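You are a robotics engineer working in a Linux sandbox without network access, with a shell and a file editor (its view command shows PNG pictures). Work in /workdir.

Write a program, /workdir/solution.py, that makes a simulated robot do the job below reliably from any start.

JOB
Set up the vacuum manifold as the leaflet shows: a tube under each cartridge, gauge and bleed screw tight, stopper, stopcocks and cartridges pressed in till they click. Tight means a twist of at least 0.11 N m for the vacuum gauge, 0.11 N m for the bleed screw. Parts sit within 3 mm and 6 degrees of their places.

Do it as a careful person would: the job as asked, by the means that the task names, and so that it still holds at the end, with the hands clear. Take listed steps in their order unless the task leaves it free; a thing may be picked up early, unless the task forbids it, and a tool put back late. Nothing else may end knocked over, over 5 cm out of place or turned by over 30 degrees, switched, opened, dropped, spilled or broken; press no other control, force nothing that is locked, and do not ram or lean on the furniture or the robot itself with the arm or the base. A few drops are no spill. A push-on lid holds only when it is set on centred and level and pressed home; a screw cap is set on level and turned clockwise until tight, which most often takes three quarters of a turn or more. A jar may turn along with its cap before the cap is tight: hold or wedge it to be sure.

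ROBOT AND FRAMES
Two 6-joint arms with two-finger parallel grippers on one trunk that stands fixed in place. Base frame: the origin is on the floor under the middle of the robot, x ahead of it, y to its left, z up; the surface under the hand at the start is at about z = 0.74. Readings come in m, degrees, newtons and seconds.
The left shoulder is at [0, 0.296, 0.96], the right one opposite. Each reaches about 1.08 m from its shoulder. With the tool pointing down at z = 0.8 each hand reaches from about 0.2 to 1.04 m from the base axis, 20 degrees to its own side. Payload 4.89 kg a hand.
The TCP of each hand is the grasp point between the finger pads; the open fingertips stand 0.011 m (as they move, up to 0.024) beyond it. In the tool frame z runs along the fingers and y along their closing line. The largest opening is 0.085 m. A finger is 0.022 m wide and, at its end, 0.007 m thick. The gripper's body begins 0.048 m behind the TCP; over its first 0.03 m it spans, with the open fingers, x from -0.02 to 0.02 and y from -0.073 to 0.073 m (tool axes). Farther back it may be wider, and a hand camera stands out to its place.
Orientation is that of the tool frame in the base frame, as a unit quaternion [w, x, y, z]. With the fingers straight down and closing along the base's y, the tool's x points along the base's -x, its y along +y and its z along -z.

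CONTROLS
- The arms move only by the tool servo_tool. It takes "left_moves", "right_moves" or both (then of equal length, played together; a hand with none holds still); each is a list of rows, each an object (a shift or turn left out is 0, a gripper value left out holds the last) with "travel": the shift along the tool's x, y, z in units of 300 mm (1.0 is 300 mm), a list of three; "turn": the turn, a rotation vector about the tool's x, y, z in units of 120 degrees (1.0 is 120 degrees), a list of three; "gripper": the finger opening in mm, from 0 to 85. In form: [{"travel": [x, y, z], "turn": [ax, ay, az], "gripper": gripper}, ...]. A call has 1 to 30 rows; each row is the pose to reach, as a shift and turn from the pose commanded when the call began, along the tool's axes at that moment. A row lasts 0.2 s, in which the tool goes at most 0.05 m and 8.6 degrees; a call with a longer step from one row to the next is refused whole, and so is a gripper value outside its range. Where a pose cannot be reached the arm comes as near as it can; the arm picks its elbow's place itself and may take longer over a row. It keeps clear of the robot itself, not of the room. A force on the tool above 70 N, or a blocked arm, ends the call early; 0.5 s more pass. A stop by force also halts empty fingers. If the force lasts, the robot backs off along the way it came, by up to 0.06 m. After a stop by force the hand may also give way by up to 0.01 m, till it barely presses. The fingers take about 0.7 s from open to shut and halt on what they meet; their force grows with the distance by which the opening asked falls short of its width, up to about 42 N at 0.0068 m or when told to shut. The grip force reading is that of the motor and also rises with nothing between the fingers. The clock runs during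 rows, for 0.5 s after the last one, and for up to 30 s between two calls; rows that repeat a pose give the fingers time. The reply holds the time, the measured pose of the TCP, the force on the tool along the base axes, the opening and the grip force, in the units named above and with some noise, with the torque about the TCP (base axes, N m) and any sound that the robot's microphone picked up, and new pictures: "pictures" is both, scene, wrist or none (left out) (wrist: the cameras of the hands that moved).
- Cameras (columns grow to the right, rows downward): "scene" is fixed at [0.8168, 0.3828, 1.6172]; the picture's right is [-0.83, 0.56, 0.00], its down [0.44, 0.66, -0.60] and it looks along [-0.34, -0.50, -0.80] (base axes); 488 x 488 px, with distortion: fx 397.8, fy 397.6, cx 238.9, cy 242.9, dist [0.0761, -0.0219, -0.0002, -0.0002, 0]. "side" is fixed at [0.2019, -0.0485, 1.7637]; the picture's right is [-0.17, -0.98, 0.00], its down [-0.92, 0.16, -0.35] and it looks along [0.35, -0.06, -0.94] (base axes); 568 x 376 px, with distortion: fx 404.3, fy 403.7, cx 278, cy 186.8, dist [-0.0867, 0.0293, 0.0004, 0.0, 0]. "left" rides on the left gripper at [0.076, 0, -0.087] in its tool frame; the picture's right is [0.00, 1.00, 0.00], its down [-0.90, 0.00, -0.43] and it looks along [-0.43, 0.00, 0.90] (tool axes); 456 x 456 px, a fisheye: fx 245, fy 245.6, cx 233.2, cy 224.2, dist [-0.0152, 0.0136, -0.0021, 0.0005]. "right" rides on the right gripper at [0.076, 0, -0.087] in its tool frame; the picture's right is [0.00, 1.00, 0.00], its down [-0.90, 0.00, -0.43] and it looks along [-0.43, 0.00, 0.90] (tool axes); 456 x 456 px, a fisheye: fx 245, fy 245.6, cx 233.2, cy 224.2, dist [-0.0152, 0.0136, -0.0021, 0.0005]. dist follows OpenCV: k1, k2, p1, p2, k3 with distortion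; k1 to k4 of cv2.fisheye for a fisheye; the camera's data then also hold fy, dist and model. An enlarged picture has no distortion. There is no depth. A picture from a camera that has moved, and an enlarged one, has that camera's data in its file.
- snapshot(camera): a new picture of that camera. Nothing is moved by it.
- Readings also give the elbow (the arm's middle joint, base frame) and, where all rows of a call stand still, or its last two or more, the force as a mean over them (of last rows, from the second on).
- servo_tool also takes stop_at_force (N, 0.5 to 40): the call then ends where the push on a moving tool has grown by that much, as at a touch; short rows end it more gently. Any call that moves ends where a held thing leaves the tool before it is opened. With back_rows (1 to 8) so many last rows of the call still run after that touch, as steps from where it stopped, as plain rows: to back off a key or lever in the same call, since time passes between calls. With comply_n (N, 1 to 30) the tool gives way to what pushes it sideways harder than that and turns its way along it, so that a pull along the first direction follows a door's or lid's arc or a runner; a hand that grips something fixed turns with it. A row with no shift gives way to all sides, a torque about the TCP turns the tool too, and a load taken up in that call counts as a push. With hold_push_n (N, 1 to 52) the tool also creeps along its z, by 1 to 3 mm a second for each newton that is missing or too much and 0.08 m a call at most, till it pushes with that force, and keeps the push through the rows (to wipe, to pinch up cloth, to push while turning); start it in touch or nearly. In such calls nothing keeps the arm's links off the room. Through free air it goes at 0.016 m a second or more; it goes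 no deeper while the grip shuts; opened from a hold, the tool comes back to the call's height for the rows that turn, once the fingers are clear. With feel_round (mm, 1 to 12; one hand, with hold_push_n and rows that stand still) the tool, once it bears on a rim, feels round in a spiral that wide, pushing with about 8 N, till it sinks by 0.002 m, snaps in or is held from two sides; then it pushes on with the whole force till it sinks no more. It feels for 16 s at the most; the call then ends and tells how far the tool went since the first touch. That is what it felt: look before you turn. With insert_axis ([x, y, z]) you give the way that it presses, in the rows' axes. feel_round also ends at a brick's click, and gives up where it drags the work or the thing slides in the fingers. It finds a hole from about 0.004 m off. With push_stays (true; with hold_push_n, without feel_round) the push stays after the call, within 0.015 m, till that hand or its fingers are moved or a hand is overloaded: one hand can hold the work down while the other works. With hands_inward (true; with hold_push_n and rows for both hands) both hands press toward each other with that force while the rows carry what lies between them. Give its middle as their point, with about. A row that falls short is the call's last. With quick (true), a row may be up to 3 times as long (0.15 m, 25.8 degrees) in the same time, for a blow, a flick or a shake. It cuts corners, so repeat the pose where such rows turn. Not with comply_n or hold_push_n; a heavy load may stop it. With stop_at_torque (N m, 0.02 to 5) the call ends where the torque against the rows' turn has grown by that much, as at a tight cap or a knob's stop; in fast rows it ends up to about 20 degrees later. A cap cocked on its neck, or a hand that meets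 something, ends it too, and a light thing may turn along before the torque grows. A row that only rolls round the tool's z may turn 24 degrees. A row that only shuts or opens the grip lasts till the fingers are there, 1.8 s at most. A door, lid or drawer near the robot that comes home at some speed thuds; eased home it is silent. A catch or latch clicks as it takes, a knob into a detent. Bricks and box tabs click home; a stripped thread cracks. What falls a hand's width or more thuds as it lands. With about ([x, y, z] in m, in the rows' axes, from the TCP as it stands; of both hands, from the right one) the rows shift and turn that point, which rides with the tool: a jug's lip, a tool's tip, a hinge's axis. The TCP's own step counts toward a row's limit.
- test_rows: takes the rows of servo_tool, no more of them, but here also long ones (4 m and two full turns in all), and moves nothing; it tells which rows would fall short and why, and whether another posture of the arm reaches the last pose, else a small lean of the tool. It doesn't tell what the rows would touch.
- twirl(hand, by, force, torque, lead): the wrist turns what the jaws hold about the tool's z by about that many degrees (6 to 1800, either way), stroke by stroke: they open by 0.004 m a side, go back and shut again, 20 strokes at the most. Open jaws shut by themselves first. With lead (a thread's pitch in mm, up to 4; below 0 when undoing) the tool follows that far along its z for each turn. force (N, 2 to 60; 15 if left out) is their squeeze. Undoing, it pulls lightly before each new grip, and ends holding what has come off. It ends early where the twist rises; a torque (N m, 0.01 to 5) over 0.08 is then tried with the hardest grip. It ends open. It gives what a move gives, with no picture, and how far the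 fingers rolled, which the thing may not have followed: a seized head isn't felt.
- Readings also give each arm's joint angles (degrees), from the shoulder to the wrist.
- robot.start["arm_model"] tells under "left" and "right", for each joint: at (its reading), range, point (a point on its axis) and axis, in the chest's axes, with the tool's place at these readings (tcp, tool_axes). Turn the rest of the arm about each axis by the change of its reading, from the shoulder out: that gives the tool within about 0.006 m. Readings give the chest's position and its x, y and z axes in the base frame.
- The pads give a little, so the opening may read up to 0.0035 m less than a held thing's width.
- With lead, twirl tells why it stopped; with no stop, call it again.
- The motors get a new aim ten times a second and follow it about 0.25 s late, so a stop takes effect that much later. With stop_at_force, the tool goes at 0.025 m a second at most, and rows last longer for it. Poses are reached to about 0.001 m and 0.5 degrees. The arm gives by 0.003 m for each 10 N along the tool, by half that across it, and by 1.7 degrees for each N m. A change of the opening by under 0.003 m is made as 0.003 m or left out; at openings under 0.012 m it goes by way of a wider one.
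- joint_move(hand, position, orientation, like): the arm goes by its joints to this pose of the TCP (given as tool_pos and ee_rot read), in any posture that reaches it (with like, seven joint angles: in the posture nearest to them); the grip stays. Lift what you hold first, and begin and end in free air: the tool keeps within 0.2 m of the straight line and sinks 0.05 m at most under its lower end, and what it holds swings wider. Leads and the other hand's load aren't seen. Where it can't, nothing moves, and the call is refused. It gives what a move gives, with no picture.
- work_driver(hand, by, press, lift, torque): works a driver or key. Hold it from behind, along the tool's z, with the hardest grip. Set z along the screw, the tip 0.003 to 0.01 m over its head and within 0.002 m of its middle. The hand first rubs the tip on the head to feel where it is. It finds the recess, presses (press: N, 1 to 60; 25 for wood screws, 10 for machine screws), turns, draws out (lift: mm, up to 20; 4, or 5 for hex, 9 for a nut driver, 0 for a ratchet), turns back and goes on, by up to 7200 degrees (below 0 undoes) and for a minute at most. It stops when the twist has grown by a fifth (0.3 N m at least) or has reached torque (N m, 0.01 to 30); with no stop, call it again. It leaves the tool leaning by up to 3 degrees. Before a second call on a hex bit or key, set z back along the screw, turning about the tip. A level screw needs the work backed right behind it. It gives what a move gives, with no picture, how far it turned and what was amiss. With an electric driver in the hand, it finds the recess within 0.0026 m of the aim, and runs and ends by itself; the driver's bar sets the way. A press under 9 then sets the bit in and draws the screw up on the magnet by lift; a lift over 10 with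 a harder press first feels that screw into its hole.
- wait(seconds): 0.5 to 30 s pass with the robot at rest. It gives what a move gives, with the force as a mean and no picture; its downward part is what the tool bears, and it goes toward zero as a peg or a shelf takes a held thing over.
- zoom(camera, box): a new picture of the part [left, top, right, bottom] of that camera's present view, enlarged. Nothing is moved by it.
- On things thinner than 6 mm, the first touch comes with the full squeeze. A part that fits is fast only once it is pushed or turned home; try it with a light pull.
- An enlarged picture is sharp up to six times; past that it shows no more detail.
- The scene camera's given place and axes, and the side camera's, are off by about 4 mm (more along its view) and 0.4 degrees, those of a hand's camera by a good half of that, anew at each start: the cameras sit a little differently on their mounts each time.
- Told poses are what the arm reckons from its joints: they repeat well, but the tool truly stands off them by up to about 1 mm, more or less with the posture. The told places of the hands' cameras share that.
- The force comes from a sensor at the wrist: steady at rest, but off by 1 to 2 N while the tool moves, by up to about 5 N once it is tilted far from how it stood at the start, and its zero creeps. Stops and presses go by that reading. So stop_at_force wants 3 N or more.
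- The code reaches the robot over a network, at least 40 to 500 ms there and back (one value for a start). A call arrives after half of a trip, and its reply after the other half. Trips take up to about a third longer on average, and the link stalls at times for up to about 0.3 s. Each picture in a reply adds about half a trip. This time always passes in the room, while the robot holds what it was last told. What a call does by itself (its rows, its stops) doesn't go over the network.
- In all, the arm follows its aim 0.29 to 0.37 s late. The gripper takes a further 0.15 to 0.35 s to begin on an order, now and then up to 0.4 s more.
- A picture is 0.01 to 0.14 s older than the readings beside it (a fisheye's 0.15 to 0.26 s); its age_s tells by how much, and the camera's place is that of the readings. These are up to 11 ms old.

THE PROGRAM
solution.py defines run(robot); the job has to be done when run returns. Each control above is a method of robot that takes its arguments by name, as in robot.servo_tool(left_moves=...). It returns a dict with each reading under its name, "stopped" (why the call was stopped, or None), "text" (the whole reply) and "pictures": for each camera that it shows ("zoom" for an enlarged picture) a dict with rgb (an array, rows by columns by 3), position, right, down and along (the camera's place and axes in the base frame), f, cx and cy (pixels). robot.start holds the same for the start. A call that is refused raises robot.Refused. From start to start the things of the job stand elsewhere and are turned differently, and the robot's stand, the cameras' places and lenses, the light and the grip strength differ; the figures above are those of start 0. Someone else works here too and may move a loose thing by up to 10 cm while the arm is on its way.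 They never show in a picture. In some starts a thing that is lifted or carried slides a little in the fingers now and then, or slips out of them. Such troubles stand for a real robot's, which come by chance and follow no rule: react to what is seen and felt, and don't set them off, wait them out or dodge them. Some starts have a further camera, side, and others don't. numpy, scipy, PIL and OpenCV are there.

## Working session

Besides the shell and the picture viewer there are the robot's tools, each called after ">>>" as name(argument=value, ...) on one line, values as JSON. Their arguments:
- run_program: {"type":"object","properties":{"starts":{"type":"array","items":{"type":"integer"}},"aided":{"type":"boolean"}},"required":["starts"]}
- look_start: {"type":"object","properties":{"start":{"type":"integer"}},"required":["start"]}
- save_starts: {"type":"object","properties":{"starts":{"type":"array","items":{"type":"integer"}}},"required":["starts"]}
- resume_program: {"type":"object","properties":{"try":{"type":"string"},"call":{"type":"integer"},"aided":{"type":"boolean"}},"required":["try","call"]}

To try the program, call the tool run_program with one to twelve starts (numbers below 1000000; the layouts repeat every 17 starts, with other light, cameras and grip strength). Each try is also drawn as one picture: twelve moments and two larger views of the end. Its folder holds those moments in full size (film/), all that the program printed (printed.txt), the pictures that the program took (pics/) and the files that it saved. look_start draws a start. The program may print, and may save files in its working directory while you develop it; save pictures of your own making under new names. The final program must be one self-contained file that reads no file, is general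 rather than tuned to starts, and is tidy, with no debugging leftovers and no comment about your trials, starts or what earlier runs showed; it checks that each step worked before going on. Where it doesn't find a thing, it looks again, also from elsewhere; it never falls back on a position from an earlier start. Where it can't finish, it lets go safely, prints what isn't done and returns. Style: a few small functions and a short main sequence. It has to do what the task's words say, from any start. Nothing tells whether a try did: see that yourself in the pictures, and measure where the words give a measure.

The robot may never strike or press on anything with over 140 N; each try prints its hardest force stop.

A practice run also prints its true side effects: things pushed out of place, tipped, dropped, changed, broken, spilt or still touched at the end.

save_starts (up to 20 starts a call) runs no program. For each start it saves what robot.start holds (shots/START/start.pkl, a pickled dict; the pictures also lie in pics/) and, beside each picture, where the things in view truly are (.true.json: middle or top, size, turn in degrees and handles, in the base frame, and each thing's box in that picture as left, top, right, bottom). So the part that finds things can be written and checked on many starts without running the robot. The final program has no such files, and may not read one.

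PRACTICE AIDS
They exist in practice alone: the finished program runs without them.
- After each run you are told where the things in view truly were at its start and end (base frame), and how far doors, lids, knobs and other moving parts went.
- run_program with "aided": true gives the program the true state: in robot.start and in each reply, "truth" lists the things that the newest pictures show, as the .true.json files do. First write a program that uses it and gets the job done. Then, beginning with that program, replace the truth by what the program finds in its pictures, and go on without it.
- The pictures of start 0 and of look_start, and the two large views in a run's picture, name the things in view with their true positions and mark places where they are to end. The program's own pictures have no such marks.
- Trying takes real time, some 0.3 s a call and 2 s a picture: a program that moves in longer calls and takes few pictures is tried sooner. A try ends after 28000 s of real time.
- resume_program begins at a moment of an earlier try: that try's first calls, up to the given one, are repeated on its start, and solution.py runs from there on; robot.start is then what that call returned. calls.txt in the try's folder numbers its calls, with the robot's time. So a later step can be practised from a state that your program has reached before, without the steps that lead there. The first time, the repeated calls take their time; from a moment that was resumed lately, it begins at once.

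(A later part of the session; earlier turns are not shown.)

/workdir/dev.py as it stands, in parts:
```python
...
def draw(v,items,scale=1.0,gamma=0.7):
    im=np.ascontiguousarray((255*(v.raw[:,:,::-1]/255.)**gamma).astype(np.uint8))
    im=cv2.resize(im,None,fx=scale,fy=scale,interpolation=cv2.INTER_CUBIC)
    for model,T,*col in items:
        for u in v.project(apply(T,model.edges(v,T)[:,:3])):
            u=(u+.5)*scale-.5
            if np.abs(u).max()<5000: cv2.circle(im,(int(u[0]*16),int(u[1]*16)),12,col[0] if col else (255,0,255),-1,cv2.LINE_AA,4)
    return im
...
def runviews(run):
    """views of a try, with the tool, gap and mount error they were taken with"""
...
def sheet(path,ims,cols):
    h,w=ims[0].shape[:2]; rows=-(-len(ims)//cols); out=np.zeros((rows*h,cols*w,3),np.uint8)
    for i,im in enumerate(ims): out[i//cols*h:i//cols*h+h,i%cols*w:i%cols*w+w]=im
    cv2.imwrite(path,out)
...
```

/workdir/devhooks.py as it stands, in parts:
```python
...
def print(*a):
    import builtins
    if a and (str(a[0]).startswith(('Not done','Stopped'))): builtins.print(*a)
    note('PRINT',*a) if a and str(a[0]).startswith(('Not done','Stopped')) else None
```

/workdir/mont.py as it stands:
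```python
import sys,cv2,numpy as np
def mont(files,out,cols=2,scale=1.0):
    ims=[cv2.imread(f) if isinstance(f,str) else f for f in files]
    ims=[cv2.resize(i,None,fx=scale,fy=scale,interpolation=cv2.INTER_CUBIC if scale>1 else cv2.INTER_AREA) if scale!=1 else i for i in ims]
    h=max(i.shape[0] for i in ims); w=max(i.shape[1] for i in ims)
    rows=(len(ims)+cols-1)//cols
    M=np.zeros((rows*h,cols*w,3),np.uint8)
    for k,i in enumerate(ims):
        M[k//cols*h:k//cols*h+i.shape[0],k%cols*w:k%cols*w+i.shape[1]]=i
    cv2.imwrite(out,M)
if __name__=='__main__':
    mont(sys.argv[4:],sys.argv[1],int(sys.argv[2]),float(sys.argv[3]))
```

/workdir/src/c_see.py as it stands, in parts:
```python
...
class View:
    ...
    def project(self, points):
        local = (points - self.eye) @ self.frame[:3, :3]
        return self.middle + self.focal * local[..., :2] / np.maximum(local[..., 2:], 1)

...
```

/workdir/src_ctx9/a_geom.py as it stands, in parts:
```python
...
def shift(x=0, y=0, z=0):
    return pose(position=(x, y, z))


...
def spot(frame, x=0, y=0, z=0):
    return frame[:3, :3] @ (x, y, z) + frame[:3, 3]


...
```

```bash
cd /workdir && cat src/d_models.py
```

```text
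# ---------------------------------------------------------------- the things
# Large things have x along their row of holes (gauge end first), y away from the printed numbers
# and their origin in the middle of their underside. Small parts have z along their axis and their
# origin at the tip of their stem.

TABLE = 740
TIGHT = 0.17
PORTS = np.arange(-70, 71, 28)
TUBE_SEATS = np.arange(-76, 77, 38)
BOSS = 119
RIM = 97
ROUND = range(0, 360, 15)
LEANS, SLANTS = (0, 15, -15, 30, -30), (45, -45, 60, -60)

# A grasp is the tool's pose in a thing's frame, the width gripped, the opening to come with, a cost
# and what it is good for: to "seat" the thing, to "pass" it to the other hand or only to "shift" it.
Grasp = namedtuple("Grasp", "pose width opening cost use")

# A seat is the thing that carries it, the pose on that, the turns about z that are as good, and the
# height over it from which the way leads straight down.
Seat = namedtuple("Seat", "carrier pose yaws rise")


def from_above(tip, width, opening, cost=0, yaws=ROUND, leans=(0,), aside=0):
    """Grasps with the fingertips at this point; at yaw 0 they close along the thing's y."""
    return [Grasp(flat(*tip, yaw) @ DOWN @ turn(Y, lean) @ shift(aside, 0, -fingertip(width)), width, opening,
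                  cost + abs(lean), "seat") for lean in leans for yaw in yaws]


class Pads:
    """The edges of a hand's own finger pads, by which its camera is calibrated."""

    def edges(self, view, frame):
        tip, lines = fingertip(view.hand.gap), []
        for side in (1, -1):
            y = side * view.hand.gap / 2
            lines += [segment((11, y + 1.75 * side, tip - 35), (11, y + 1.75 * side, tip - 4), -side, 1),
                      segment((11, y + 6.85 * side, tip - 35), (11, y + 6.85 * side, tip - 4), side, 1),
                      segment((10.4, y + 0.5 * side, tip - 1), (10.4, y + 6 * side, tip - 1), side, 0.4),
                      segment((-11, y, tip - 28), (-11, y, tip - 5), side, 1),
                      segment((-7, y, tip), (7, y, tip), side, 1)]
        return np.vstack(lines)


class Fixture:
    """A large thing.

    marks are edges on one level, to search by. slab (half length, half width, low, high, contrast)
    is a block whose outline shows. glances are the points to look at for an exact measure, and
    sure is the least score of a fit that is believed.
    """

    def __init__(self, name, solids, marks, more=(), slab=None, glass=(), glances=(), sure=0.5, tops=(), seat=None):
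        self.name, self.opaque, self.solids = name, solids, [*solids, *glass]
        self.marks, self.more, self.slab = np.vstack(marks), more, slab
        self.glances, self.sure, self.tops, self.seat = glances, sure, tops, seat
        self.middle = np.array([0, 0, self.marks[0, 2]])

    def edges(self, view, frame):
        lines = [self.marks, *self.more]
        if self.slab:
            x, y, low, high, contrast = self.slab
            corners = np.array([(-x, -y), (x, -y), (x, y), (-x, y)])
            eye = spot(inv(frame), *view.eye)[:2]
            for a, b in zip(corners, np.roll(corners, -1, 0)):
                z = low if (eye - a) @ (a + b) > 0 else high
                lines.append(segment((*a, z), (*b, z), contrast, min(5, norm(b - a) / 30)))
        lines = np.vstack(lines)
        return lines[~view.covered(apply(frame, lines[:, :3]), placed(self.opaque, frame))]


def tube_stand(count):
    """The tube stand with tubes left in its last seats."""
    rims = [circle(x, 0, 79, radius, side) for x in TUBE_SEATS[5 - count:] for radius, side in ((8, 1), (6.9, -1))]
    holes = [circle(x, 0, 32, 8.8, -1) for x in TUBE_SEATS[:5 - count]]
    marks, more = (rims, holes) if count > 2 else (holes, rims)
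    return Fixture("tube stand", [box((-99, 99), (-25, 25), (0, 32))], marks, more, slab=(99, 25, 0.3, 31.7, 0), sure=0.42)


TANK = Fixture(
    "tank", [box((-149, 149), (-50, 50), (0, 4))],
    [rectangle((-135.7, -95.3), (-48.8, -38.8), 4, 1, 1.5), rectangle((-149, 149), (-50, 50), 4, -1, 8)],
    slab=(149, 50, 0.3, 3.7, -1), glances=[(-105, -45, 4), (105, -45, 4)], sure=0.33,
    glass=[box((-143.5, 143.5), (-36.5, 36.5), (4, 9)), box((143.5, 170), (-7, 7), (10, 40))]
    + [box((-143.5, 143.5), (32.5 * side, 36.5 * side), (9, RIM)) for side in (1, -1)]
    + [box((139.5 * side, 143.5 * side), (-36.5, 36.5), (9, RIM)) for side in (1, -1)])
RACK = Fixture(
    "rack", [box((-98, 98), (-14, 14), (0, 45)), box((-138, 138), (-14, 14), (0, 4)),
             box((-104, -98), (-31, 31), (0, 76)), box((98, 104), (-31, 31), (0, 76))],
    [circle(x, 0, 45, 8.5, -1) for x in PORTS]
    + [segment((-90 * side, -13.9 * side, 45), (90 * side, -13.9 * side, 45), 1, 8) for side in (1, -1)],
    [rectangle((x - 3, x + 3), (-31, 31), 75.8, 0, 4) for x in (-101, 101)]
    + [segment((-90, y, 0.2), (90, y, 0.2), 0, 6) for y in (-13.9, 13.9)],
    glances=[(-55, 0, 45), (55, 0, 45)], seat=Seat(TANK, shift(z=9), (0, 180), 100),
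    tops=[grasp for x in (-101, 101) for grasp in from_above((x, 0, 53), 6, 26, 0, (90, -90), LEANS + SLANTS)])
LID = Fixture(
    "lid", [box((-145, 145), (-38, 38), (6, 13.5)), box((-139, 139), (-32, 32), (0, 6)),
            box((-88, 88), (-13, 13), (13.5, 29.8)), cylinder(10, 13.5, 25.8, -BOSS), cylinder(10, 13.5, 25.8, BOSS)],
    [circle(x, 0, 30, 10.9, -1, 32) for x in PORTS[:5]] + [circle(x, 0, 30, 4.35, 1, 8) for x in PORTS[:5]],
    [circle(PORTS[5], 0, 28.9, 2.3, -1, 12)] + [circle(x, 0, 25.7, 9.9, 0, 20) for x in (-BOSS, BOSS)],
    slab=(145, 38, 6.3, 13.2, 0), glances=[(-65, 0, 30), (65, 0, 30)], seat=Seat(TANK, shift(z=91), (0,), 20),
    tops=from_above((0, 0, 16.5), 26, 46, 0, (0, 180)) + from_above((0, 0, 19), 26, 46, 0, (0, 180), LEANS[1:]))
WIDE_HOLES = [(0, -48, 12), (80, -48, 12)]
PLATE = Fixture(
    "parts plate", [box((-98.5, 98.5), (-72.5, 66.5), (0, 12))],
    [circle(x, y, 12, 3, -1, 10) for x in range(-80, 81, 40) for y in (48, 0)]
    + [circle(-80, -48, 12, 3, -1, 10)] + [circle(*hole, 5.5, -1, 12) for hole in WIDE_HOLES])
STAND = tube_stand(5)

# The places on the large things where holes and marks look like small parts.
LOOKALIKES = {PLATE: [cylinder(2, 11, 13).at(shift(x, y)) for x, y, _ in WIDE_HOLES],
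              LID: [box((-90, 60), (-13, 13), (28, 31)), cylinder(7, 13, 26, -BOSS), cylinder(7, 13, 26, BOSS)],
              **{fixture: fixture.opaque for fixture in (TANK, RACK, STAND)}}


# The stretch of table on which this kit's parts may lie, measured from the parts plate.
WORKTOP = box((-390, 338), (-270, 600), (-10, 200))


def surroundings(plate):
    """The walls, the window sill, the leaflets and the other kit, which stand round the parts plate."""
    leaflets = [box((0, 10), y, (0, 312)).at(shift(x) @ turn(Y, 30))
                for x, y in ((146, (-271, 149)), (119, (730, 1150)))]
    return placed([box((-900, 700), (-400, -278), (0, 1500)), box((350, 700), (-400, 1600), (0, 1500)),
                   box((272, 400), (191, 1600), (160, 208)), box((-95, 100), (612, 760), (0, 65)),
                   box((-190, 100), (815, 1200), (0, 130)), *leaflets], shift(*plate[:3, 3]))


class Part:
    """A small part made of sections (radius, low, high, paint) and perhaps a fin.

    tops are the grasps by which it is put into its seat; holds are the stretches (low, high, width)
    by which it can be picked up from the side. lie is its tilt when it lies on the table.
    """

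    def __init__(self, name, sections, seat, tops, holds, fin=None, more=(), sure=0.45, lie=90):
        self.name, self.sections, self.seat, self.tops, self.holds, self.fin = name, sections, seat, tops, holds, fin
        self.solids = self.opaque = [cylinder(*section[:3]) for section in sections] + [fin] * bool(fin)
        self.paints = [section[3] for section in sections] + [sections[-1][3]] * bool(fin)
        self.length, self.sure, self.lie = sections[-1][2], sure, lie
        self.middle = np.array([0, 0, self.length / 2])
        self.glances = [self.middle]
        self.rims = np.vstack([*more, *(circle(0, 0, z, radius - 0.2, 0, int(4 * radius + 8))
                                        for radius, low, high, _ in sections for z in (high - 0.15, low + 0.15)[:1 + (high - low > 1.5)])])

    def edges(self, view, frame):
        eye = spot(inv(frame), *view.eye)
        lines = [self.rims]
        for radius, low, high, _ in self.sections:
            spread = np.arccos(min(1, radius / np.hypot(eye[0], eye[1])))
            for angle in np.arctan2(eye[1], eye[0]) + np.array([spread, -spread]):
                x, y = radius * np.cos(angle), radius * np.sin(angle)
                if high - low > 3 and spread > 0.5:
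                    lines.append(segment((x, y, low + 1), (x, y, high - 1), 0, 1.2))
        if self.fin:
            (x, _, z), (dx, dy, dz) = self.fin.frame[:3, 3], self.fin.half - 0.2
            for y in (-dy, dy):
                corners = [(x - dx, y, z - dz), (x + dx, y, z - dz), (x + dx, y, z + dz), (x - dx, y, z + dz)]
                lines += [segment(a, b, 0, 1) for a, b in zip(corners, corners[1:])]
        lines = np.vstack(lines)
        return lines[~view.covered(apply(frame, lines[:, :3]), placed(self.solids, frame))]


STEM = (2.15, 0, 9)
TUBES = [Part(f"tube {number}", [(6, 0, 3, "white"), (8, 3, 52, "white"), (8, 52, 68, "white"), (8.1, 68, 75, "white")],
              Seat(RACK, shift(x, 0, 4.5), ROUND, 95), from_above((0, 0, 55), 16, 28) + from_above((0, 0, 64), 16, 28, 40),
              [(4, 30, 16), (25, 52, 16), (50, 75, 16)], more=[circle(0, 0, 75, 6.9, -1, 32)], sure=0.3)
         for number, x in enumerate(PORTS[:5], 1)]
THREAD = [(4.5, 0, 9, "yellow"), (8, 9, 17, "yellow")]
GAUGE = Part("gauge", [*THREAD, (20.1, 17, 35, "steel"), (18.3, 35, 36.2, "white")],
             Seat(LID, shift(-BOSS, 0, 17), ROUND, 22),
             from_above((0, 0, 22), 40, 56, leans=LEANS) + from_above((0, 0, 28), 40, 56, 40)
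             + from_above((0, 0, 18), 40, 54, leans=SLANTS), [(9, 15.8, 16), (17, 36, 40)])
BLEED = Part("bleed screw", [*THREAD, (14.1, 17, 31, "yellow")], Seat(LID, shift(BOSS, 0, 17), ROUND, 22),
             from_above((0, 0, 19), 28, 43, leans=LEANS) + from_above((0, 0, 24), 28, 43, 40)
             + from_above((0, 0, 16), 28, 42, leans=SLANTS), [(9, 15.8, 16), (17, 31, 28)])
STOPPER = Part("stopper", [(*STEM, "black"), (6.5, 9, 25, "black")], Seat(LID, shift(PORTS[5], 0, 21), ROUND, 20),
               from_above((0, 0, 13), 13, 25) + from_above((0, 0, 18), 13, 25, 40), [(0, 7.5, 4.3), (9, 25, 13)], sure=0.5)
STOPCOCKS = [Part(f"{colour} stopcock", [(*STEM, "white"), (6.5, 9, 35, colour)], Seat(LID, flat(x, 0, 21, -90), (0,), 20),
                  from_above((3.5, 0, 17), 20, 32, 0, (90, -90)) + from_above((0, 0, 29), 13, 23, 60),
                  [(0, 7.5, 4.3), (29, 35, 13)], box((6, 13.5), (-2, 2), (12, 28)), [circle(0, 0, 33.6, 2.4, -1, 16)])
             for colour, x in zip(HUES, PORTS)]
CARTRIDGES = [Part(f"{colour} cartridge", [(*STEM, "white"), (7.75, 9, 27, "white"), (7.75, 27, 68.5, colour),
                                           (7.75, 68.5, 71, "white"), (10.5, 71, 73, "white")],
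                   Seat(LID, shift(x, 0, 47), ROUND, 20),
                   from_above((0, 0, 37), 15.5, 29, leans=(-45,), aside=-6) + from_above((0, 0, 44), 15.5, 27, 20, leans=(-45,), aside=1),
                   [(9, 28, 15.5), (9, 19, 15.5), (0, 7.5, 4.3), (25, 47, 15.5), (46, 68, 15.5)],
                   more=[circle(0, 0, 73, 6.7, 0, 24)], lie=87.5)
              for colour, x in zip(HUES, PORTS)]
SCREWS = [GAUGE, BLEED]
FITTINGS = [*SCREWS, STOPPER, *STOPCOCKS, *CARTRIDGES]
```

```bash
cd /workdir && ls runs/032_start70/pics | sed -n 1,200p | grep png | awk -F_ '$1>=170 && $1<=190' | tr '\n' ' '; cat dev.py | head -80; for r in 028_start18 030_start25; do ./tr ${r%_*} ${r#*start}; done
```

```text
171_zoom.png 172_zoom.png 174_zoom.png 175_zoom.png 188_zoom.png 189_zoom.png import glob,json,pickle,time,sys
import numpy as np, cv2
from mont import mont
np.set_printoptions(precision=2,suppress=True,linewidth=170)
def keep(*a): pass
def trace(*a): pass
def note(*a): pass
for f in sorted(glob.glob('/workdir/src/[a-y]_*.py')): exec(compile(open(f).read(),f,'exec'))
class FakeHand:
    def __init__(s): s.eye=CAMERA[:3,3]; s.tool=np.eye(4); s.gap=85; s.load=[]
def loadview(path,hand=None):
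    path=path.replace('.png','').replace('.json','')
    c=json.load(open(path+'.json')); c['rgb']=cv2.imread(path+'.png')[:,:,::-1].copy()
    if hand is None: hand=FakeHand(); hand.tool=shift(*(np.array(c['position'])*1000-CAMERA[:3,3]))
    v=View(c,hand,(c['position'][2]*1000-745)/max(.3,-c['along'][2])); v.raw=c['rgb']; return v
def draw(v,items,scale=1.0,gamma=0.7):
    im=np.ascontiguousarray((255*(v.raw[:,:,::-1]/255.)**gamma).astype(np.uint8))
    im=cv2.resize(im,None,fx=scale,fy=scale,interpolation=cv2.INTER_CUBIC)
    for model,T,*col in items:
        for u in v.project(apply(T,model.edges(v,T)[:,:3])):
            u=(u+.5)*scale-.5
            if np.abs(u).max()<5000: cv2.circle(im,(int(u[0]*16),int(u[1]*16)),12,col[0] if col else (255,0,255),-1,cv2.LINE_AA,4)
    return im
def truth(s):
    out={}
    for f in glob.glob(f'/workdir/shots/{s%17}/pics/*.true.json'):
        for t in json.load(open(f))['things']: out[(t['name'],tuple(t['centre']))]=t
    return list(out.values())
def runviews(run):
    """views of a try, with the tool, gap and mount error they were taken with"""
    out=[]; f=open(run+'/views.pkl','rb'); files=sorted(glob.glob(run+'/pics/*_zoom.png'),key=lambda p:int(p.split('/')[-1].split('_')[0])); recs=[]
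    while True:
        try: recs.append(pickle.load(f))
        except EOFError: break
    files=files[-len(recs):] if len(files)>len(recs) else files
    for r,p in zip(recs,files):
        h=FakeHand(); h.name=r['hand']; h.eye=r['eye']; h.tool=r['tool']; h.gap=r['gap']
        v=loadview(p,h); v.tool=r['tool']; v.gap=r['gap']; v.n=r['n']; v.distance=r.get('distance',v.distance); v.other=r['other']; v.path=p; h.tool=v.tool
        assert np.abs(v.told-r['told']).max()<0.2,(p,r['n'])
        out.append(v)
    return out
def sheet(path,ims,cols):
    h,w=ims[0].shape[:2]; rows=-(-len(ims)//cols); out=np.zeros((rows*h,cols*w,3),np.uint8)
    for i,im in enumerate(ims): out[i//cols*h:i//cols*h+h,i%cols*w:i%cols*w+w]=im
    cv2.imwrite(path,out)
def brief(T):
    return '(%.1f %.1f %.1f yaw %.1f tilt %.1f)'%(*T[:3,3],yaw_of(T),np.degrees(np.arccos(np.clip(T[2,2],-1,1))))
class FakeRobot:
    def __init__(s,start): s.start=pickle.load(open(f'/workdir/shots/{start%17}/start.pkl','rb'))
def fakebench(start=0):
    b=Bench(FakeRobot(start))
    for h in b.hands: h.tool=h.park.copy()
    return b
def things(): return {t.name:t for t in [TANK,RACK,LID,PLATE,STAND,*TUBES,*FITTINGS]}
def loadstate(path,start=0):
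    st=pickle.load(open(path,'rb')); T=things(); b=fakebench(start)
    b.at={T[n]:f for n,f in st['at'].items()}; b.seated=[T[n] for n in st['seated']]; b.room=surroundings(b.at[PLATE]); return b
def delta(axes,a,b):
    d=inv(axes)@b@inv(a)@axes
    return 'd[%.1f %.1f %.1f | %.1f %.1f %.1f]'%(*d[:3,3],*Rotation.from_matrix(d[:3,:3]).as_rotvec(degrees=True))
def show(*a): pass
def runfits(run):
    F=[]; f=open(run+'/fits.pkl','rb')
    while True:
        try: F.append(pickle.load(f))
        except EOFError: return F
def notes_by_view(run):
    "the first note after each zoom"
    out={}; n=None
    for l in open(run+'/log.txt'):
        if ' zoom ' in l[:12]: n=int(l.split()[0])
        elif l.startswith('##') and n is not None: out.setdefault(n,[]).append(l[3:].strip())
    return out
S18 (L1): tube 4: ~ slipped@139 | gauge: ~ is not tight@250 | bleed screw: ~ is not tight@286 | red stopcock: ~ is not seen in other hand@354 x3 | red cartridge: left arm has no free way@561 x3 | blue cartridge: left arm has no free way@666 x12
S25 (L8): tube 1: ~ slipped@68 x2 | tube 5: ~ slipped@170 | stopper: ~ gone@310, right arm has no free way@321 x5, right arm fell short@338, right arm has no free way@343 x2, right arm fell short@351, right arm has no free way@356 x2, right arm fell short@364, right arm has no free way@369 | yellow stopcock: ~ gone@407 | green stopcock: ~ slipped@458
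```

```bash
cd /workdir && cat src/c_see.py src/b_arm.py
```

```text
# ---------------------------------------------------------------- pictures and edge fitting

HUES = {"red": 0, "yellow": 45, "green": 135, "blue": 222, "purple": 272}


class View:
    """An enlarged picture with the place of its camera."""

    def __init__(self, picture, hand, distance):
        axes = np.column_stack([picture[name] for name in ("right", "down", "along")])
        self.eye = spot(hand.tool, *hand.eye)
        self.frame = pose(Rotation.from_matrix(axes).as_matrix(), self.eye)
        self.told = pose(self.frame[:3, :3], np.multiply(picture["position"], 1000))  # DEV
        self.hand, self.distance = hand, distance
        self.hand_solids = placed(gripper(round(hand.gap)), hand.tool)[:10]
        self.focal, self.middle = picture["f"], np.array([picture["cx"], picture["cy"]])
        self.rgb = cv2.GaussianBlur(picture["rgb"].astype(np.float32), (0, 0), 0.8)
        self.size = np.array(self.rgb.shape[1::-1])
        keep(self, picture)  # DEV

    def project(self, points):
        local = (points - self.eye) @ self.frame[:3, :3]
        return self.middle + self.focal * local[..., :2] / np.maximum(local[..., 2:], 1)

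    def rays(self, pixels):
        slopes = (np.reshape(pixels, (-1, 2)) - self.middle) / self.focal
        return unit(np.column_stack([slopes, np.ones(len(slopes))]) @ self.frame[:3, :3].T)

    def on_level(self, pixels, height):
        rays = self.rays(pixels)
        return self.eye + rays * ((height - self.eye[2]) / np.minimum(rays[:, 2:], -1e-3))

    def shows(self, points, margin=2):
        pixels = self.project(points)
        return np.all((pixels >= margin) & (pixels < self.size - 1 - margin), axis=-1)

    def sample(self, image, points):
        pixels = self.project(points).astype(np.float32)
        return cv2.remap(image, pixels[..., 0], pixels[..., 1], cv2.INTER_LINEAR, borderMode=cv2.BORDER_REPLICATE)

    def paints(self):
        """For each paint, how surely each pixel has it. White and black are told by the surroundings."""
        balanced = self.rgb / np.median(self.rgb[::4, ::4], axis=(0, 1))
        hue = cv2.cvtColor(balanced, cv2.COLOR_RGB2HSV)[..., 0]
        vivid = np.clip((np.ptp(balanced, axis=2) / (balanced.max(2) + 0.15) - 0.27) / 0.14, 0, 1)
        maps = {name: vivid * (np.abs((hue - middle + 180) % 360 - 180) < 25) for name, middle in HUES.items()}
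        grey = np.log(balanced.mean(2) + 0.1)
        window = int(min(11 * self.focal / self.distance, 41))
        grey -= cv2.resize(ndimage.median_filter(grey[4::8, 4::8], window), grey.shape[::-1])
        maps["white"] = np.clip(grey / 0.22, 0, 1) * (1 - vivid)
        maps["black"] = np.clip((-grey - 0.2) / 0.45, 0, 1) * (1 - vivid) * self.beside(self.hand_solids)
        return maps

    def covered(self, points, solids):
        """Which of the points lie behind these solids."""
        return np.any([np.zeros(len(points), bool), *(solid.hides(points, self.eye) for solid in solids)], axis=0)

    def sees(self, points, hiders):
        seen = self.shows(points)
        seen[seen] = ~self.covered(points[seen], [*hiders, *self.hand_solids])
        return seen

    def beside(self, solids):
        """A picture that is 0 on these solids and 1 beside them."""
        pixels = np.indices(self.size // 4).T * 4 + 1.5
        free = ~self.covered(self.eye + 2000 * self.rays(pixels), solids)
        return cv2.resize(cv2.erode(np.float32(free).reshape(pixels.shape[:2]), None), self.rgb.shape[1::-1])

    def hit(self, pixel, solids):
        """The point of the solids that a pixel shows."""
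        ray, point = self.rays(pixel)[0], self.eye
        for _ in range(25):
            point = point + ray * clearance([point], solids, reach=100)
        return point


# An edge is a row of point, tangent and contrast: 1 where the left side, seen from above, is the
# brighter one, -1 where it is the darker one, 0 where it may be either.

def circle(x, y, z, radius, contrast, count=24):
    angles = np.arange(count) * 2 * np.pi / count
    cos, sin, one = np.cos(angles), np.sin(angles), np.ones(count)
    return np.column_stack([x + radius * cos, y + radius * sin, z * one, -sin, cos, 0 * one, contrast * one])


def segment(start, end, contrast, spacing=5):
    length = norm(np.subtract(end, start))
    count = max(2, int(length / spacing))
    points = np.add(start, np.outer((np.arange(count) + 0.5) / count, np.subtract(end, start)))
    return np.column_stack([points, np.tile([*np.subtract(end, start) / length, contrast], (count, 1))])


def rectangle(x, y, z, contrast, spacing=5):
    corners = [(x[0], y[0], z), (x[1], y[0], z), (x[1], y[1], z), (x[0], y[1], z)]
    return np.vstack([segment(a, b, contrast, spacing) for a, b in zip(corners, corners[1:] + corners[:1])])


def measure_edges(view, edges, frame, span, hiders=()):
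    """Looks across each edge for its place: points, normals, offsets and strengths (0 to 1)."""
    points, tangents = apply(frame, edges[:, :3]), edges[:, 3:6] @ frame[:3, :3].T
    seen = view.sees(points, hiders)
    points, tangents, contrast = points[seen], tangents[seen], edges[seen, 6:]
    if not len(points):
        return points, points, np.zeros(0), np.zeros(0)
    normals = unit(np.cross(points - view.eye, tangents))
    pixel = norm(frame[:3, 3] - view.eye) / view.focal
    reach = max(span, 1.5 * pixel)
    step = max(0.5 * pixel, reach / 12)
    offsets = np.arange(-int(reach / step) - 4, int(reach / step) + 5) * step
    profiles = view.sample(view.rgb, points[:, None] + normals[:, None] * offsets[:, None])
    slopes = ndimage.gaussian_filter1d(profiles, 1.2, axis=1, order=1) * max(1, 1.3 * pixel / step)
    rise = np.sqrt((slopes ** 2).mean(2)) * ((contrast == 0) | (contrast * slopes.sum(2) < 0))
    peaks = (rise >= np.roll(rise, 1, 1)) & (rise >= np.roll(rise, -1, 1)) & (np.abs(offsets) <= reach)
    strength = peaks * rise / (rise + 0.025 * (profiles.mean(2) + 25))
    best = np.clip(np.argmax(strength * (1 - 0.4 * (offsets / reach) ** 2), axis=1), 1, len(offsets) - 2)
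    rows = np.arange(len(points))
    left, top, right = (rise[rows, best + k] for k in (-1, 0, 1))
    fine = np.clip((right - left) / np.maximum(2 * (2 * top - left - right), 1e-9), -0.5, 0.5)
    return points, normals, offsets[best] + fine * step, strength[rows, best]


def robust_solve(matrix, offsets, strengths, scale, stiffness, pull=0):
    solution = np.zeros(matrix.shape[1])
    for width in (2 * scale, scale, scale, scale / 2):
        weighted = matrix.T * (strengths / (1 + ((offsets - matrix @ solution) / width) ** 2)) ** 2
        solution = np.linalg.solve(weighted @ matrix + np.diag(stiffness), weighted @ offsets + pull)
    return solution


def motion_rows(frame, points, normals):
    """How far each edge moves for a small shift (mm) and turn (degrees) of the frame in its own axes."""
    arms, normals = apply(inv(frame), points), normals @ frame[:3, :3]
    return np.column_stack([normals, np.radians(np.cross(arms, normals))])


def nudged(frame, step):
    return frame @ shift(*step[:3]) @ turn(step[3:], 1)


# How far a pose may be off, in mm along its axes and degrees about them.
UPRIGHT, ON_LEVEL, ANY_WAY = (9, 9, 5, 0, 0, 20), (9, 9, 0, 0, 0, 20), (9, 9, 9, 20, 20, 30)


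def fit(views, model, frame, slack, spans=(4, 2.5, 1.5, 0.8, 0.5), hiders=(), axes=None):
    """Moves a model till its edges lie on those of the pictures. Gives its pose and a score of 0 to 1.

    The slack counts in the given axes. A round part may also seem a little thicker or thinner than it is.
    """
    axes = frame if axes is None else axes
    offset = inv(axes) @ frame
    stiffness, moved = (0.4 / np.maximum([*slack, 0.3 * isinstance(model, Part)], 1e-4)) ** 2, np.zeros(7)
    for span in spans:
        found = [measure_edges(view, model.edges(view, frame), frame, span, hiders) for view in views]
        points, normals, offsets, strengths = (np.concatenate(column) for column in zip(*found))
        if len(points) < 12:
            return frame, 0
        swell = np.sum(unit(apply(inv(frame), points) * (1, 1, 0)) * (normals @ frame[:3, :3]), axis=1)
        matrix = np.column_stack([motion_rows(axes, points, normals), swell])
        step = robust_solve(matrix, offsets, strengths, max(span / 2, 0.3), stiffness, -stiffness * moved)
        axes, moved = nudged(axes, step[:6]), moved + (*step[:6], 0)
        frame = axes @ offset
    fit.swell = step[6]  # DEV
    pixel = max(norm(frame[:3, 3] - view.eye) / view.focal for view in views)
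    return frame, np.mean(strengths / (1 + ((offsets - matrix @ step) / max(0.3, 0.8 * pixel)) ** 4))


def search(view, model, frames, cell=1.5):
    """Slides a model about from each of these poses over a picture laid flat. Gives the poses found, best first."""
    height = spot(frames[0], *model.middle)[2]
    corners = view.on_level(np.array([(0, 0), (1, 0), (0, 1), (1, 1)]) * view.size, height)[:, :2]
    low = np.maximum(corners.min(0), view.eye[:2] - 400)
    shape = [fft.next_fast_len(int(n)) for n in (np.minimum(corners.max(0), view.eye[:2] + 400) - low) / cell + 1]
    grid = np.dstack([*(np.indices(shape) * cell + low[:, None, None]), np.full(shape, height)])
    flatten = cv2.GaussianBlur(np.log(view.sample(view.rgb, grid) + 25).mean(2), (0, 0), 0.7)
    slope = np.gradient(flatten, axis=0) + 1j * np.gradient(flatten, axis=1)
    field = fft.fft2(slope / (np.abs(slope) + 0.04) * view.shows(grid, 4))
    found = []
    for frame in frames:
        marks = np.vstack([model.middle, model.marks[:, :3]])
        places = view.on_level(view.project(apply(frame, marks)), height)[:, :2]
        cells = np.rint((places[1:] - places[0]) / cell).astype(int) % shape
        stamp = np.zeros(shape, np.complex64)
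        np.add.at(stamp, tuple(cells.T), model.marks[:, 3:6] @ frame[:2, :3].T @ (1j, -1) * model.marks[:, 6])
        scores = fft.ifft2(field * fft.fft2(stamp).conj()).real
        middle = spot(frame, *model.middle)
        peak = view.on_level(view.project(grid[np.unravel_index(scores.argmax(), shape)]), middle[2])[0]
        found.append((scores.max(), shift(*peak - middle) @ frame))
    return [frame for _, frame in sorted(found, key=lambda item: -item[0])]
# ---------------------------------------------------------------- the arms

UPPER_ARM, FOREARM, SIDESTEP, WRIST, TOOL = 425, 392, 134, 100, 242
JOINT_RANGE = np.array([(-110, 110), (-60, 100), (14, 148), (-40, 235), (22, 158), (-170, 170)])
GIVE = 0.52
CAMERA = shift(76, 0, -87) @ turn(Y, -25.5) @ turn(Z, 90)


def fingertip(gap):
    """How far the fingertips stand beyond the TCP at this opening."""
    return np.sqrt(57.15 ** 2 - (gap / 2 - 5.5) ** 2) - 32.9


@functools.cache
def gripper(gap):
    """The gripper's solids in the tool frame; the two pads come first."""
    tip, y = fingertip(gap), gap / 2
    fingers = [((-11, 11), (y, y + 6.8), (tip - 37, tip)),
               ((-8, 8), (y + 6.8, y + 13), (tip - 37, tip - 6)),
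               ((-20, 20), (y + 1, y + 16), (tip - 62, tip - 37)),
               ((-14, 14), (y + 16, y / 2 + 45), (-58, tip - 44)),
               ((-20, 20), (0, 66 + gap / 12), (-97, -58))]
    return ([box(x, np.multiply(side, ys), z) for x, ys, z in fingers for side in (1, -1)]
            + [box((-20, 20), (-25, 25), (-58, -46)), cylinder(40, -200, -97),
               box((-55, -31), (-20, 20), (-116, -78)), box((36, 97), (-17, 17), (-120, -83))])


def gripper_room(tool, gap, solids):
    """The clearance of the empty gripper at this pose."""
    parts = gripper(round(gap, 1))
    near = [solid for solid in solids if solid.half.max() < 40 and solid.distance(tool[:3, 3]) < 70]
    least = clearance(apply(tool, skin(parts)), solids)
    return min(least, clearance(apply(inv(tool), skin(near)), parts)) if near and least > 0 else least


class Chain:
    """The kinematics of one arm, elbow up. side is 1 for the right arm and -1 for the left."""

    def __init__(self, side, base):
        self.side, self.base = side, np.array(base, float)

    def joints(self, tool):
        """The joint angles for a tool pose; out of range where it is too near or too far."""
        axis = tool[:3, 2]
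        wrist = tool[:3, 3] - TOOL * axis - self.base
        radius = max(np.hypot(wrist[0], wrist[1]), SIDESTEP)
        swing = np.arctan2(wrist[1], wrist[0]) - self.side * np.arcsin(SIDESTEP / radius)
        out = np.array([np.cos(swing), np.sin(swing), 0])
        lean = np.arctan2(axis @ out, axis[2]) - np.pi / 2
        link = np.sin(lean) * out + np.cos(lean) * Z
        ahead, up = (wrist - WRIST * link) @ out, (wrist - WRIST * link)[2]
        cosine = (ahead ** 2 + up ** 2 - UPPER_ARM ** 2 - FOREARM ** 2) / (2 * UPPER_ARM * FOREARM)
        elbow = np.arccos(np.clip(cosine, -1, 1)) * (radius > SIDESTEP + 60)
        lift = np.arctan2(ahead, up) - np.arctan2(FOREARM * np.sin(elbow), UPPER_ARM + FOREARM * cosine)
        return np.degrees([
            self.side * swing, lift, elbow, (lift + elbow - lean + np.pi) % (2 * np.pi) - np.pi / 2,
            np.arccos(np.clip(self.side * axis @ np.cross(Z, out), -1, 1)),
            np.arctan2(self.side * tool[:3, 1] @ link, -tool[:3, 0] @ link)])

    def reaches(self, tool):
        angles = self.joints(tool)
        return bool(np.all((angles > JOINT_RANGE[:, 0]) & (angles < JOINT_RANGE[:, 1])))

    def shape(self, angles):
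        """The tool pose at these joint angles, and the arm as balls (middles and radii)."""
        swing, lift, elbow, pitch, bend, roll = np.radians(angles)
        out = np.array([np.cos(swing), self.side * np.sin(swing), 0])
        inward = self.side * np.cross(Z, out)
        lean = lift + elbow - pitch + np.pi / 2
        upper, fore, link, square = (np.sin(a) * out + np.cos(a) * Z
                                     for a in (lift, lift + elbow, lean, lean + np.pi / 2))
        axis = np.cos(bend) * inward + np.sin(bend) * square
        x = -np.cos(roll) * link - self.side * np.sin(roll) * np.cross(axis, link)
        knee = self.base + UPPER_ARM * upper
        end = knee + FOREARM * fore
        wrist = end + SIDESTEP * inward + WRIST * link
        rods = [(self.base + 138 * inward, knee + 138 * inward, 6, 60),
                (knee + 25 * inward, knee + 150 * inward, 3, 60),
                (knee + 7 * inward, end + 7 * inward, 8, 42),
                (end - 13 * inward, end + 127 * inward, 4, 42),
                (end + SIDESTEP * inward - 15 * link, wrist + 10 * link, 3, 42),
                (wrist - 20 * axis, wrist + 60 * axis, 3, 42)]
        middles = np.vstack([np.linspace(a, b, count) for a, b, count, _ in rods])
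        radii = np.concatenate([np.full(count, radius) for _, _, count, radius in rods])
        return pose(np.column_stack([x, np.cross(axis, x), axis]), wrist + TOOL * axis), middles, radii


class Hand:
    """One arm with its gripper and camera. What slips from it is noted in lost."""

    def __init__(self, robot, name, lost):
        self.robot, self.name, self.lost, self.heard = robot, name, lost, ""
        base = np.add(robot.start["chest position"], robot.start["arm_model"][name]["point"][0]) * 1000
        self.chain = Chain(1 if name == "right" else -1, base)
        self.lens = robot.start["pictures"][name]
        self.eye = CAMERA[:3, 3]
        self.park = shift(400, -340 * self.chain.side, 1200) @ DOWN
        self.thing = self.grasp = self.held = self.tries = self.other = None
        self.read(robot.start)
        self.aim = self.tool

    @property
    def load(self):
        return placed(self.thing.solids, self.held) if self.thing else []

    def read(self, reply):
        w, x, y, z = reply[self.name + "_ee_rot"]
        self.tool = pose(Rotation.from_quat([x, y, z, w]).as_matrix(),
                         np.multiply(reply[self.name + "_tool_pos"], 1000))
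        self.gap = reply[self.name + "_finger_gap"] * 1000
        self.force = np.array(reply[self.name + "_contact_force"])  # DEV
        self.torque = np.array(reply[self.name + "_torque"])  # DEV

    def ask(self, control, **arguments):
        try:
            return getattr(self.robot, control)(**arguments)
        except self.robot.Refused as refusal:
            raise Trouble(f"a call for the {self.name} arm was refused: {refusal}") from refusal

    def call(self, control, **arguments):
        """Moves the arm by a control, takes the readings and checks that nothing held is lost."""
        reply = self.ask(control, **arguments)
        self.read(reply)
        self.other.read(reply)
        self.aim, self.heard = self.tool, self.heard + reply["text"]
        trace(self, control, arguments, reply)  # DEV
        for hand in (self, self.other):
            if hand.thing and hand.gap < 0.3:
                thing, hand.thing = hand.thing, None
                self.lost[thing] = hand.tool @ hand.held
                raise Trouble(f"the {thing.name} slipped from the fingers")
        return reply

    def servo(self, tools, gap=None, **options):
        """Sends the tool through these poses, one a row. Rows count from the aim, the pose last commanded."""
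        rows = [{"travel": (step[:3, 3] / 300).tolist(), "turn": (spin_of(step) / 120).tolist()}
                | ({} if gap is None else {"gripper": float(np.clip(gap, 0, 85))}) for step in inv(self.aim) @ tools]
        reply = self.call("servo_tool", **{self.name + "_moves": rows}, **options)
        if not reply["stopped"] and "hold_push_n" not in options and apart(tools[-1], self.tool) < 5:
            self.aim = between(tools[-1], self.tool, 0.2)
        return reply

    def line(self, goal, step=25, rest=2, **options):
        """Moves straight to the goal and rests there for some rows."""
        count = int(min(30 - rest, max(apart(self.aim, goal) / step, angle_between(self.aim, goal) / 7) + 1))
        return self.servo([between(self.aim, goal, (k + 1) / count) for k in range(count)] + [goal] * rest, **options)

    def stay(self, rows, **options):
        return self.servo([self.aim] * rows, **options)

    def press(self, force, **options):
        """Pushes straight down with this force, which leaves the aim deeper than the tool."""
        self.stay(8, hold_push_n=force, insert_axis=(-self.aim[2, :3]).tolist(), **options)
        self.aim = shift(z=-GIVE * force) @ self.tool

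    def grip(self, gap):
        self.stay(2, gap=gap)
        return self.gap

    def body(self, tool):
        """The arm's links, its gripper and its load as solids, with the tool at this pose."""
        _, middles, radii = self.chain.shape(self.chain.joints(tool))
        links = [Solid(shift(*middle), (radius + 15,) * 3, True) for middle, radius in zip(middles, radii)]
        return links + placed(gripper(round(self.gap)) + self.load, tool)

    def arm_fits(self, tool, solids):
        """Whether the arm reaches this pose with its links well clear of the solids."""
        if not self.chain.reaches(tool):
            return False
        _, middles, radii = self.chain.shape(self.chain.joints(tool))
        return clearance(middles, solids, radii) > 12

    def room_along(self, path, solids, gap):
        """The least clearance of the arm, gripper and load over a list of joint angles."""
        tools, middles, radii = map(np.array, zip(*map(self.chain.shape, path)))
        points = apply(tools, skin(gripper(round(gap)) + self.load))
        own = norm(points[:, ::7, None] - middles[:, None, :17], axis=-1) - radii[:, None, :17]
        return min(clearance(points, solids), clearance(middles, solids, radii), own.min() - 10)

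    def route(self, goal, solids, gap):
        """Joint angles in short steps that lead to the goal clear of the solids, or None."""
        start, end = self.chain.joints(self.aim), self.chain.joints(goal)
        at_start, at_end = self.room_along([start], solids, gap), self.room_along([end], solids, gap)
        best, most = None, min(4, at_start - 1, at_end - 1)
        for stops in self.detours(goal) if at_end > 0 else ():
            if all(map(self.chain.reaches, stops)):
                corners = [start, *map(self.chain.joints, stops), end]
                path = np.vstack([self.steps(a, b) for a, b in zip(corners, corners[1:])])
                room = self.room_along(path, solids, gap)
                if room >= most:
                    best, most = path, room
                if room >= min(20, at_start - 1, at_end - 1):
                    break
        return best

    def detours(self, goal):
        yield []
        top = max(self.tool[2, 3], goal[2, 3])
        for height in (top, top + 50, top + 110):
            over = [shift(z=height - end[2, 3]) @ end for end in (self.tool, goal)]
            yield from ([over[0]], [over[1]], over)
        level = [frame_along(-Z, end[:3, 0], end[:3, 3] + 50 * Z) for end in (self.tool, goal)]
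        yield from ([level[0]], [level[1]], level, [level[0], shift(z=25) @ goal])
        yield from ([self.park], [self.park, over[1]], [over[0], self.park], [over[0], self.park, over[1]], [level[0], self.park])
        chance = np.random.default_rng(0)
        for _ in range(150):
            yield [shift(*chance.uniform((-150, -100, 0), (30, 100, 200))) @ end for end in (self.tool, goal)]

    def steps(self, start, end):
        tools = [self.chain.shape(angles)[0] for angles in np.linspace(start, end, 9)]
        count = 8 * max(max(norm(a[:3, 3] - b[:3, 3]) / 44, angle_between(a, b) / 7.6)
                        for a, b in zip(tools, tools[1:]))
        return np.linspace(start, end, int(count) + 2)[1:]

    def travel(self, goal, solids, gap=None):
        """Moves through free air to the goal, round the solids and the other arm."""
        solids = solids + self.other.body(self.other.tool)
        path = self.route(goal, solids, self.gap if gap is None else gap) if self.chain.reaches(goal) else None
        if path is None:
            raise Trouble(f"the {self.name} arm has no free way")
        tools = [self.chain.shape(angles)[0] for angles in path] + [goal] * 2
        for piece in np.array_split(tools, -(-len(tools) // 24)):
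            if self.servo(piece, gap)["stopped"]:
                raise Trouble(f"the {self.name} arm was stopped on its way")
        if norm(self.tool[:3, 3] - goal[:3, 3]) > 10:
            raise Trouble(f"the {self.name} arm fell short")

    def look(self, point, width):
        """An enlarged picture that spans about this width around a point."""
        local = spot(inv(self.tool @ CAMERA), *point)
        off_axis = np.arctan2(norm(local[:2]), local[2])
        middle = (self.lens["cx"], self.lens["cy"]) + self.lens["f"] * off_axis * unit(local[:2])
        half = max(38, self.lens["f"] * np.arctan(width / 2 / norm(local)))
        middle = np.clip(middle, half, np.array(self.lens["rgb"].shape[1::-1]) - half)
        corners = [int(round(v)) for v in (*(middle - half), *(middle + half))]
        return View(self.ask("zoom", camera=self.name, box=corners)["pictures"]["zoom"], self, norm(local))
```

```bash
cd /workdir && cat > t_tmp.py <<'E'
from dev import *
V=runviews('runs/032_start70')
print([v.n for v in V if 160<v.n<300])
sel=[v for v in V if v.n in (175,177,179,181)]
T=shift(656,29,753.5)
ims=[cv2.resize(draw(v,[]),(620,620)) for v in sel]
sheet('v/a.png',ims,2)
for v in sel: print(v.n,v.project(spot(T,z=75)[None])*620/v.size, v.size)
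E
python3 t_tmp.py; N=1 ./lg 030_start25 "===== tube 1" 14 170; N=1 ./lg 030_start25 "===== tube 5" 12 170;  N=1 ./lg 028_start18 "===== tube 4" 14 170
```

```text
[161, 164, 166, 175, 177, 179, 181, 183, 186, 188, 190, 192, 194, 196, 198, 200, 208, 210, 218, 220, 222, 224, 232, 234, 236, 238, 251, 253, 255, 257, 259, 261, 264, 266, 269, 271, 273, 275, 277, 279, 281, 283, 285, 287, 289, 291, 293, 296, 298]
175 [[370.31 629.9 ]] [456 456]
177 [[386.38 620.46]] [456 456]
179 [[324.57 484.92]] [456 456]
181 [[455.57 494.5 ]] [456 456]
## ===== tube 1 call 58 t 190.70
## plan tube 1 left seat w 16 less 0 room 22.31 (658.2 181.6 823.2 -175.0 180.0)
## measure tube 1 0.61 1 (659.2 181.3 743.8 5.0 0.5) was (658.2 181.6 744.0 5.0 0.0)
## plan tube 1 left seat w 16 less 0 room 21.84 (658.7 181.8 823.0 -175.0 179.5)
## TROUBLE the tube 1 slipped from the fingers
## plan tube 1 left seat w 16 less 0 room 22.60 (657.6 182.0 823.2 -175.0 179.4)
## measure tube 1 0.60 1 (659.6 180.7 742.9 5.0 0.8) was (658.2 181.6 744.0 5.0 0.6)
## plan tube 1 left seat w 16 less 0 room 21.55 (658.6 181.2 822.1 -175.0 179.2)
## TROUBLE the tube 1 slipped from the fingers
## plan tube 1 left seat w 16 less 0 room 22.72 (657.2 182.3 823.2 -175.0 179.1)
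## measure tube 1 0.62 1 (659.5 180.9 743.6 5.0 0.5) was (658.2 181.6 744.0 5.0 0.9)
## plan tube 1 left seat w 16 less 0 room 21.49 (658.8 181.2 822.8 -175.0 179.5)
## carrier rack 0.87 (714.5 -41.1 749.9 -89.7 0.0) d[0.2 0.6 1.5 | 0.0 -0.0 0.1] rivals 0.81 0.76
## held tube 1 0.53 0.53 d[-0.1 0.0 0.1 | 0.2 -0.1 -0.0] gap 14.80
## ===== tube 5 call 161 t 401.00
## plan tube 5 left seat w 16 less 0 room 27.58 (809.6 194.9 823.2 -85.0 180.0)
## measure tube 5 0.58 1 (810.3 195.2 742.9 5.0 0.4) was (809.6 194.9 744.0 5.0 0.0)
## plan tube 5 left seat w 16 less 0 room 26.39 (810.2 194.7 822.1 -85.0 179.6)
## TROUBLE the tube 5 slipped from the fingers
## plan tube 5 left seat w 16 less 0 room 27.41 (809.3 194.4 823.2 -85.0 179.6)
## measure tube 5 0.56 1 (810.5 196.3 742.4 5.0 0.7) was (809.6 194.9 744.0 5.0 0.4)
## plan tube 5 left seat w 16 less 0 room 25.85 (810.4 195.4 821.6 -85.0 179.3)
## carrier rack 0.73 (713.6 -42.1 749.7 -89.9 0.0) d[0.5 -0.4 0.7 | 0.0 -0.0 -0.0] rivals 0.49 0.56
## held tube 5 0.57 0.57 d[-0.3 -0.0 0.2 | -0.0 -0.1 -0.0] gap 15.10
## touch tube 5 34.76
## touch tube 5 38.36
## ===== tube 4 call 124 t 295.10
## plan tube 4 left seat w 16 room 2.90 (707.4 203.2 823.2 -81.7 180.0)
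## measure tube 4 0.60 (708.4 203.3 743.6 8.3 0.3) was (707.4 203.2 744.0 8.3 0.0)
## plan tube 4 left seat w 16 room 3.78 (708.4 202.9 822.8 -111.7 179.7)
## measure tube 4 0.61 (708.1 203.0 743.5 8.3 0.3) was (708.4 203.3 743.6 8.3 0.3)
## plan tube 4 left seat w 16 room 4.17 (708.1 202.6 822.7 -111.7 179.7)
## TROUBLE the tube 4 slipped from the fingers
## plan tube 4 left pass w 16 room 15.58 (740.5 107.0 764.8 -31.8 180.0)
## measure tube 4 0.50 0.49 0.50 0.49 (728.2 116.7 747.7 88.4 90.0) was (726.9 115.4 747.6 89.6 90.0)
## plan tube 4 left pass w 16 room 16.99 (741.6 108.0 764.9 -33.0 180.0)
## held tube 4 0.44 d[-0.1 0.0 0.1 | -0.0 0.1 -0.1] gap 14.70
## held tube 4 0.48 d[-0.0 0.0 -2.1 | -0.0 0.0 0.1] gap 14.70
## offered tube 4 0.50 d[-0.3 0.4 -0.7 | 0.5 2.4 0.0]
## carrier rack 0.76 (631.9 -21.8 750.0 -89.8 0.0) d[-0.1 -0.0 0.1 | 0.0 -0.0 0.3]
```

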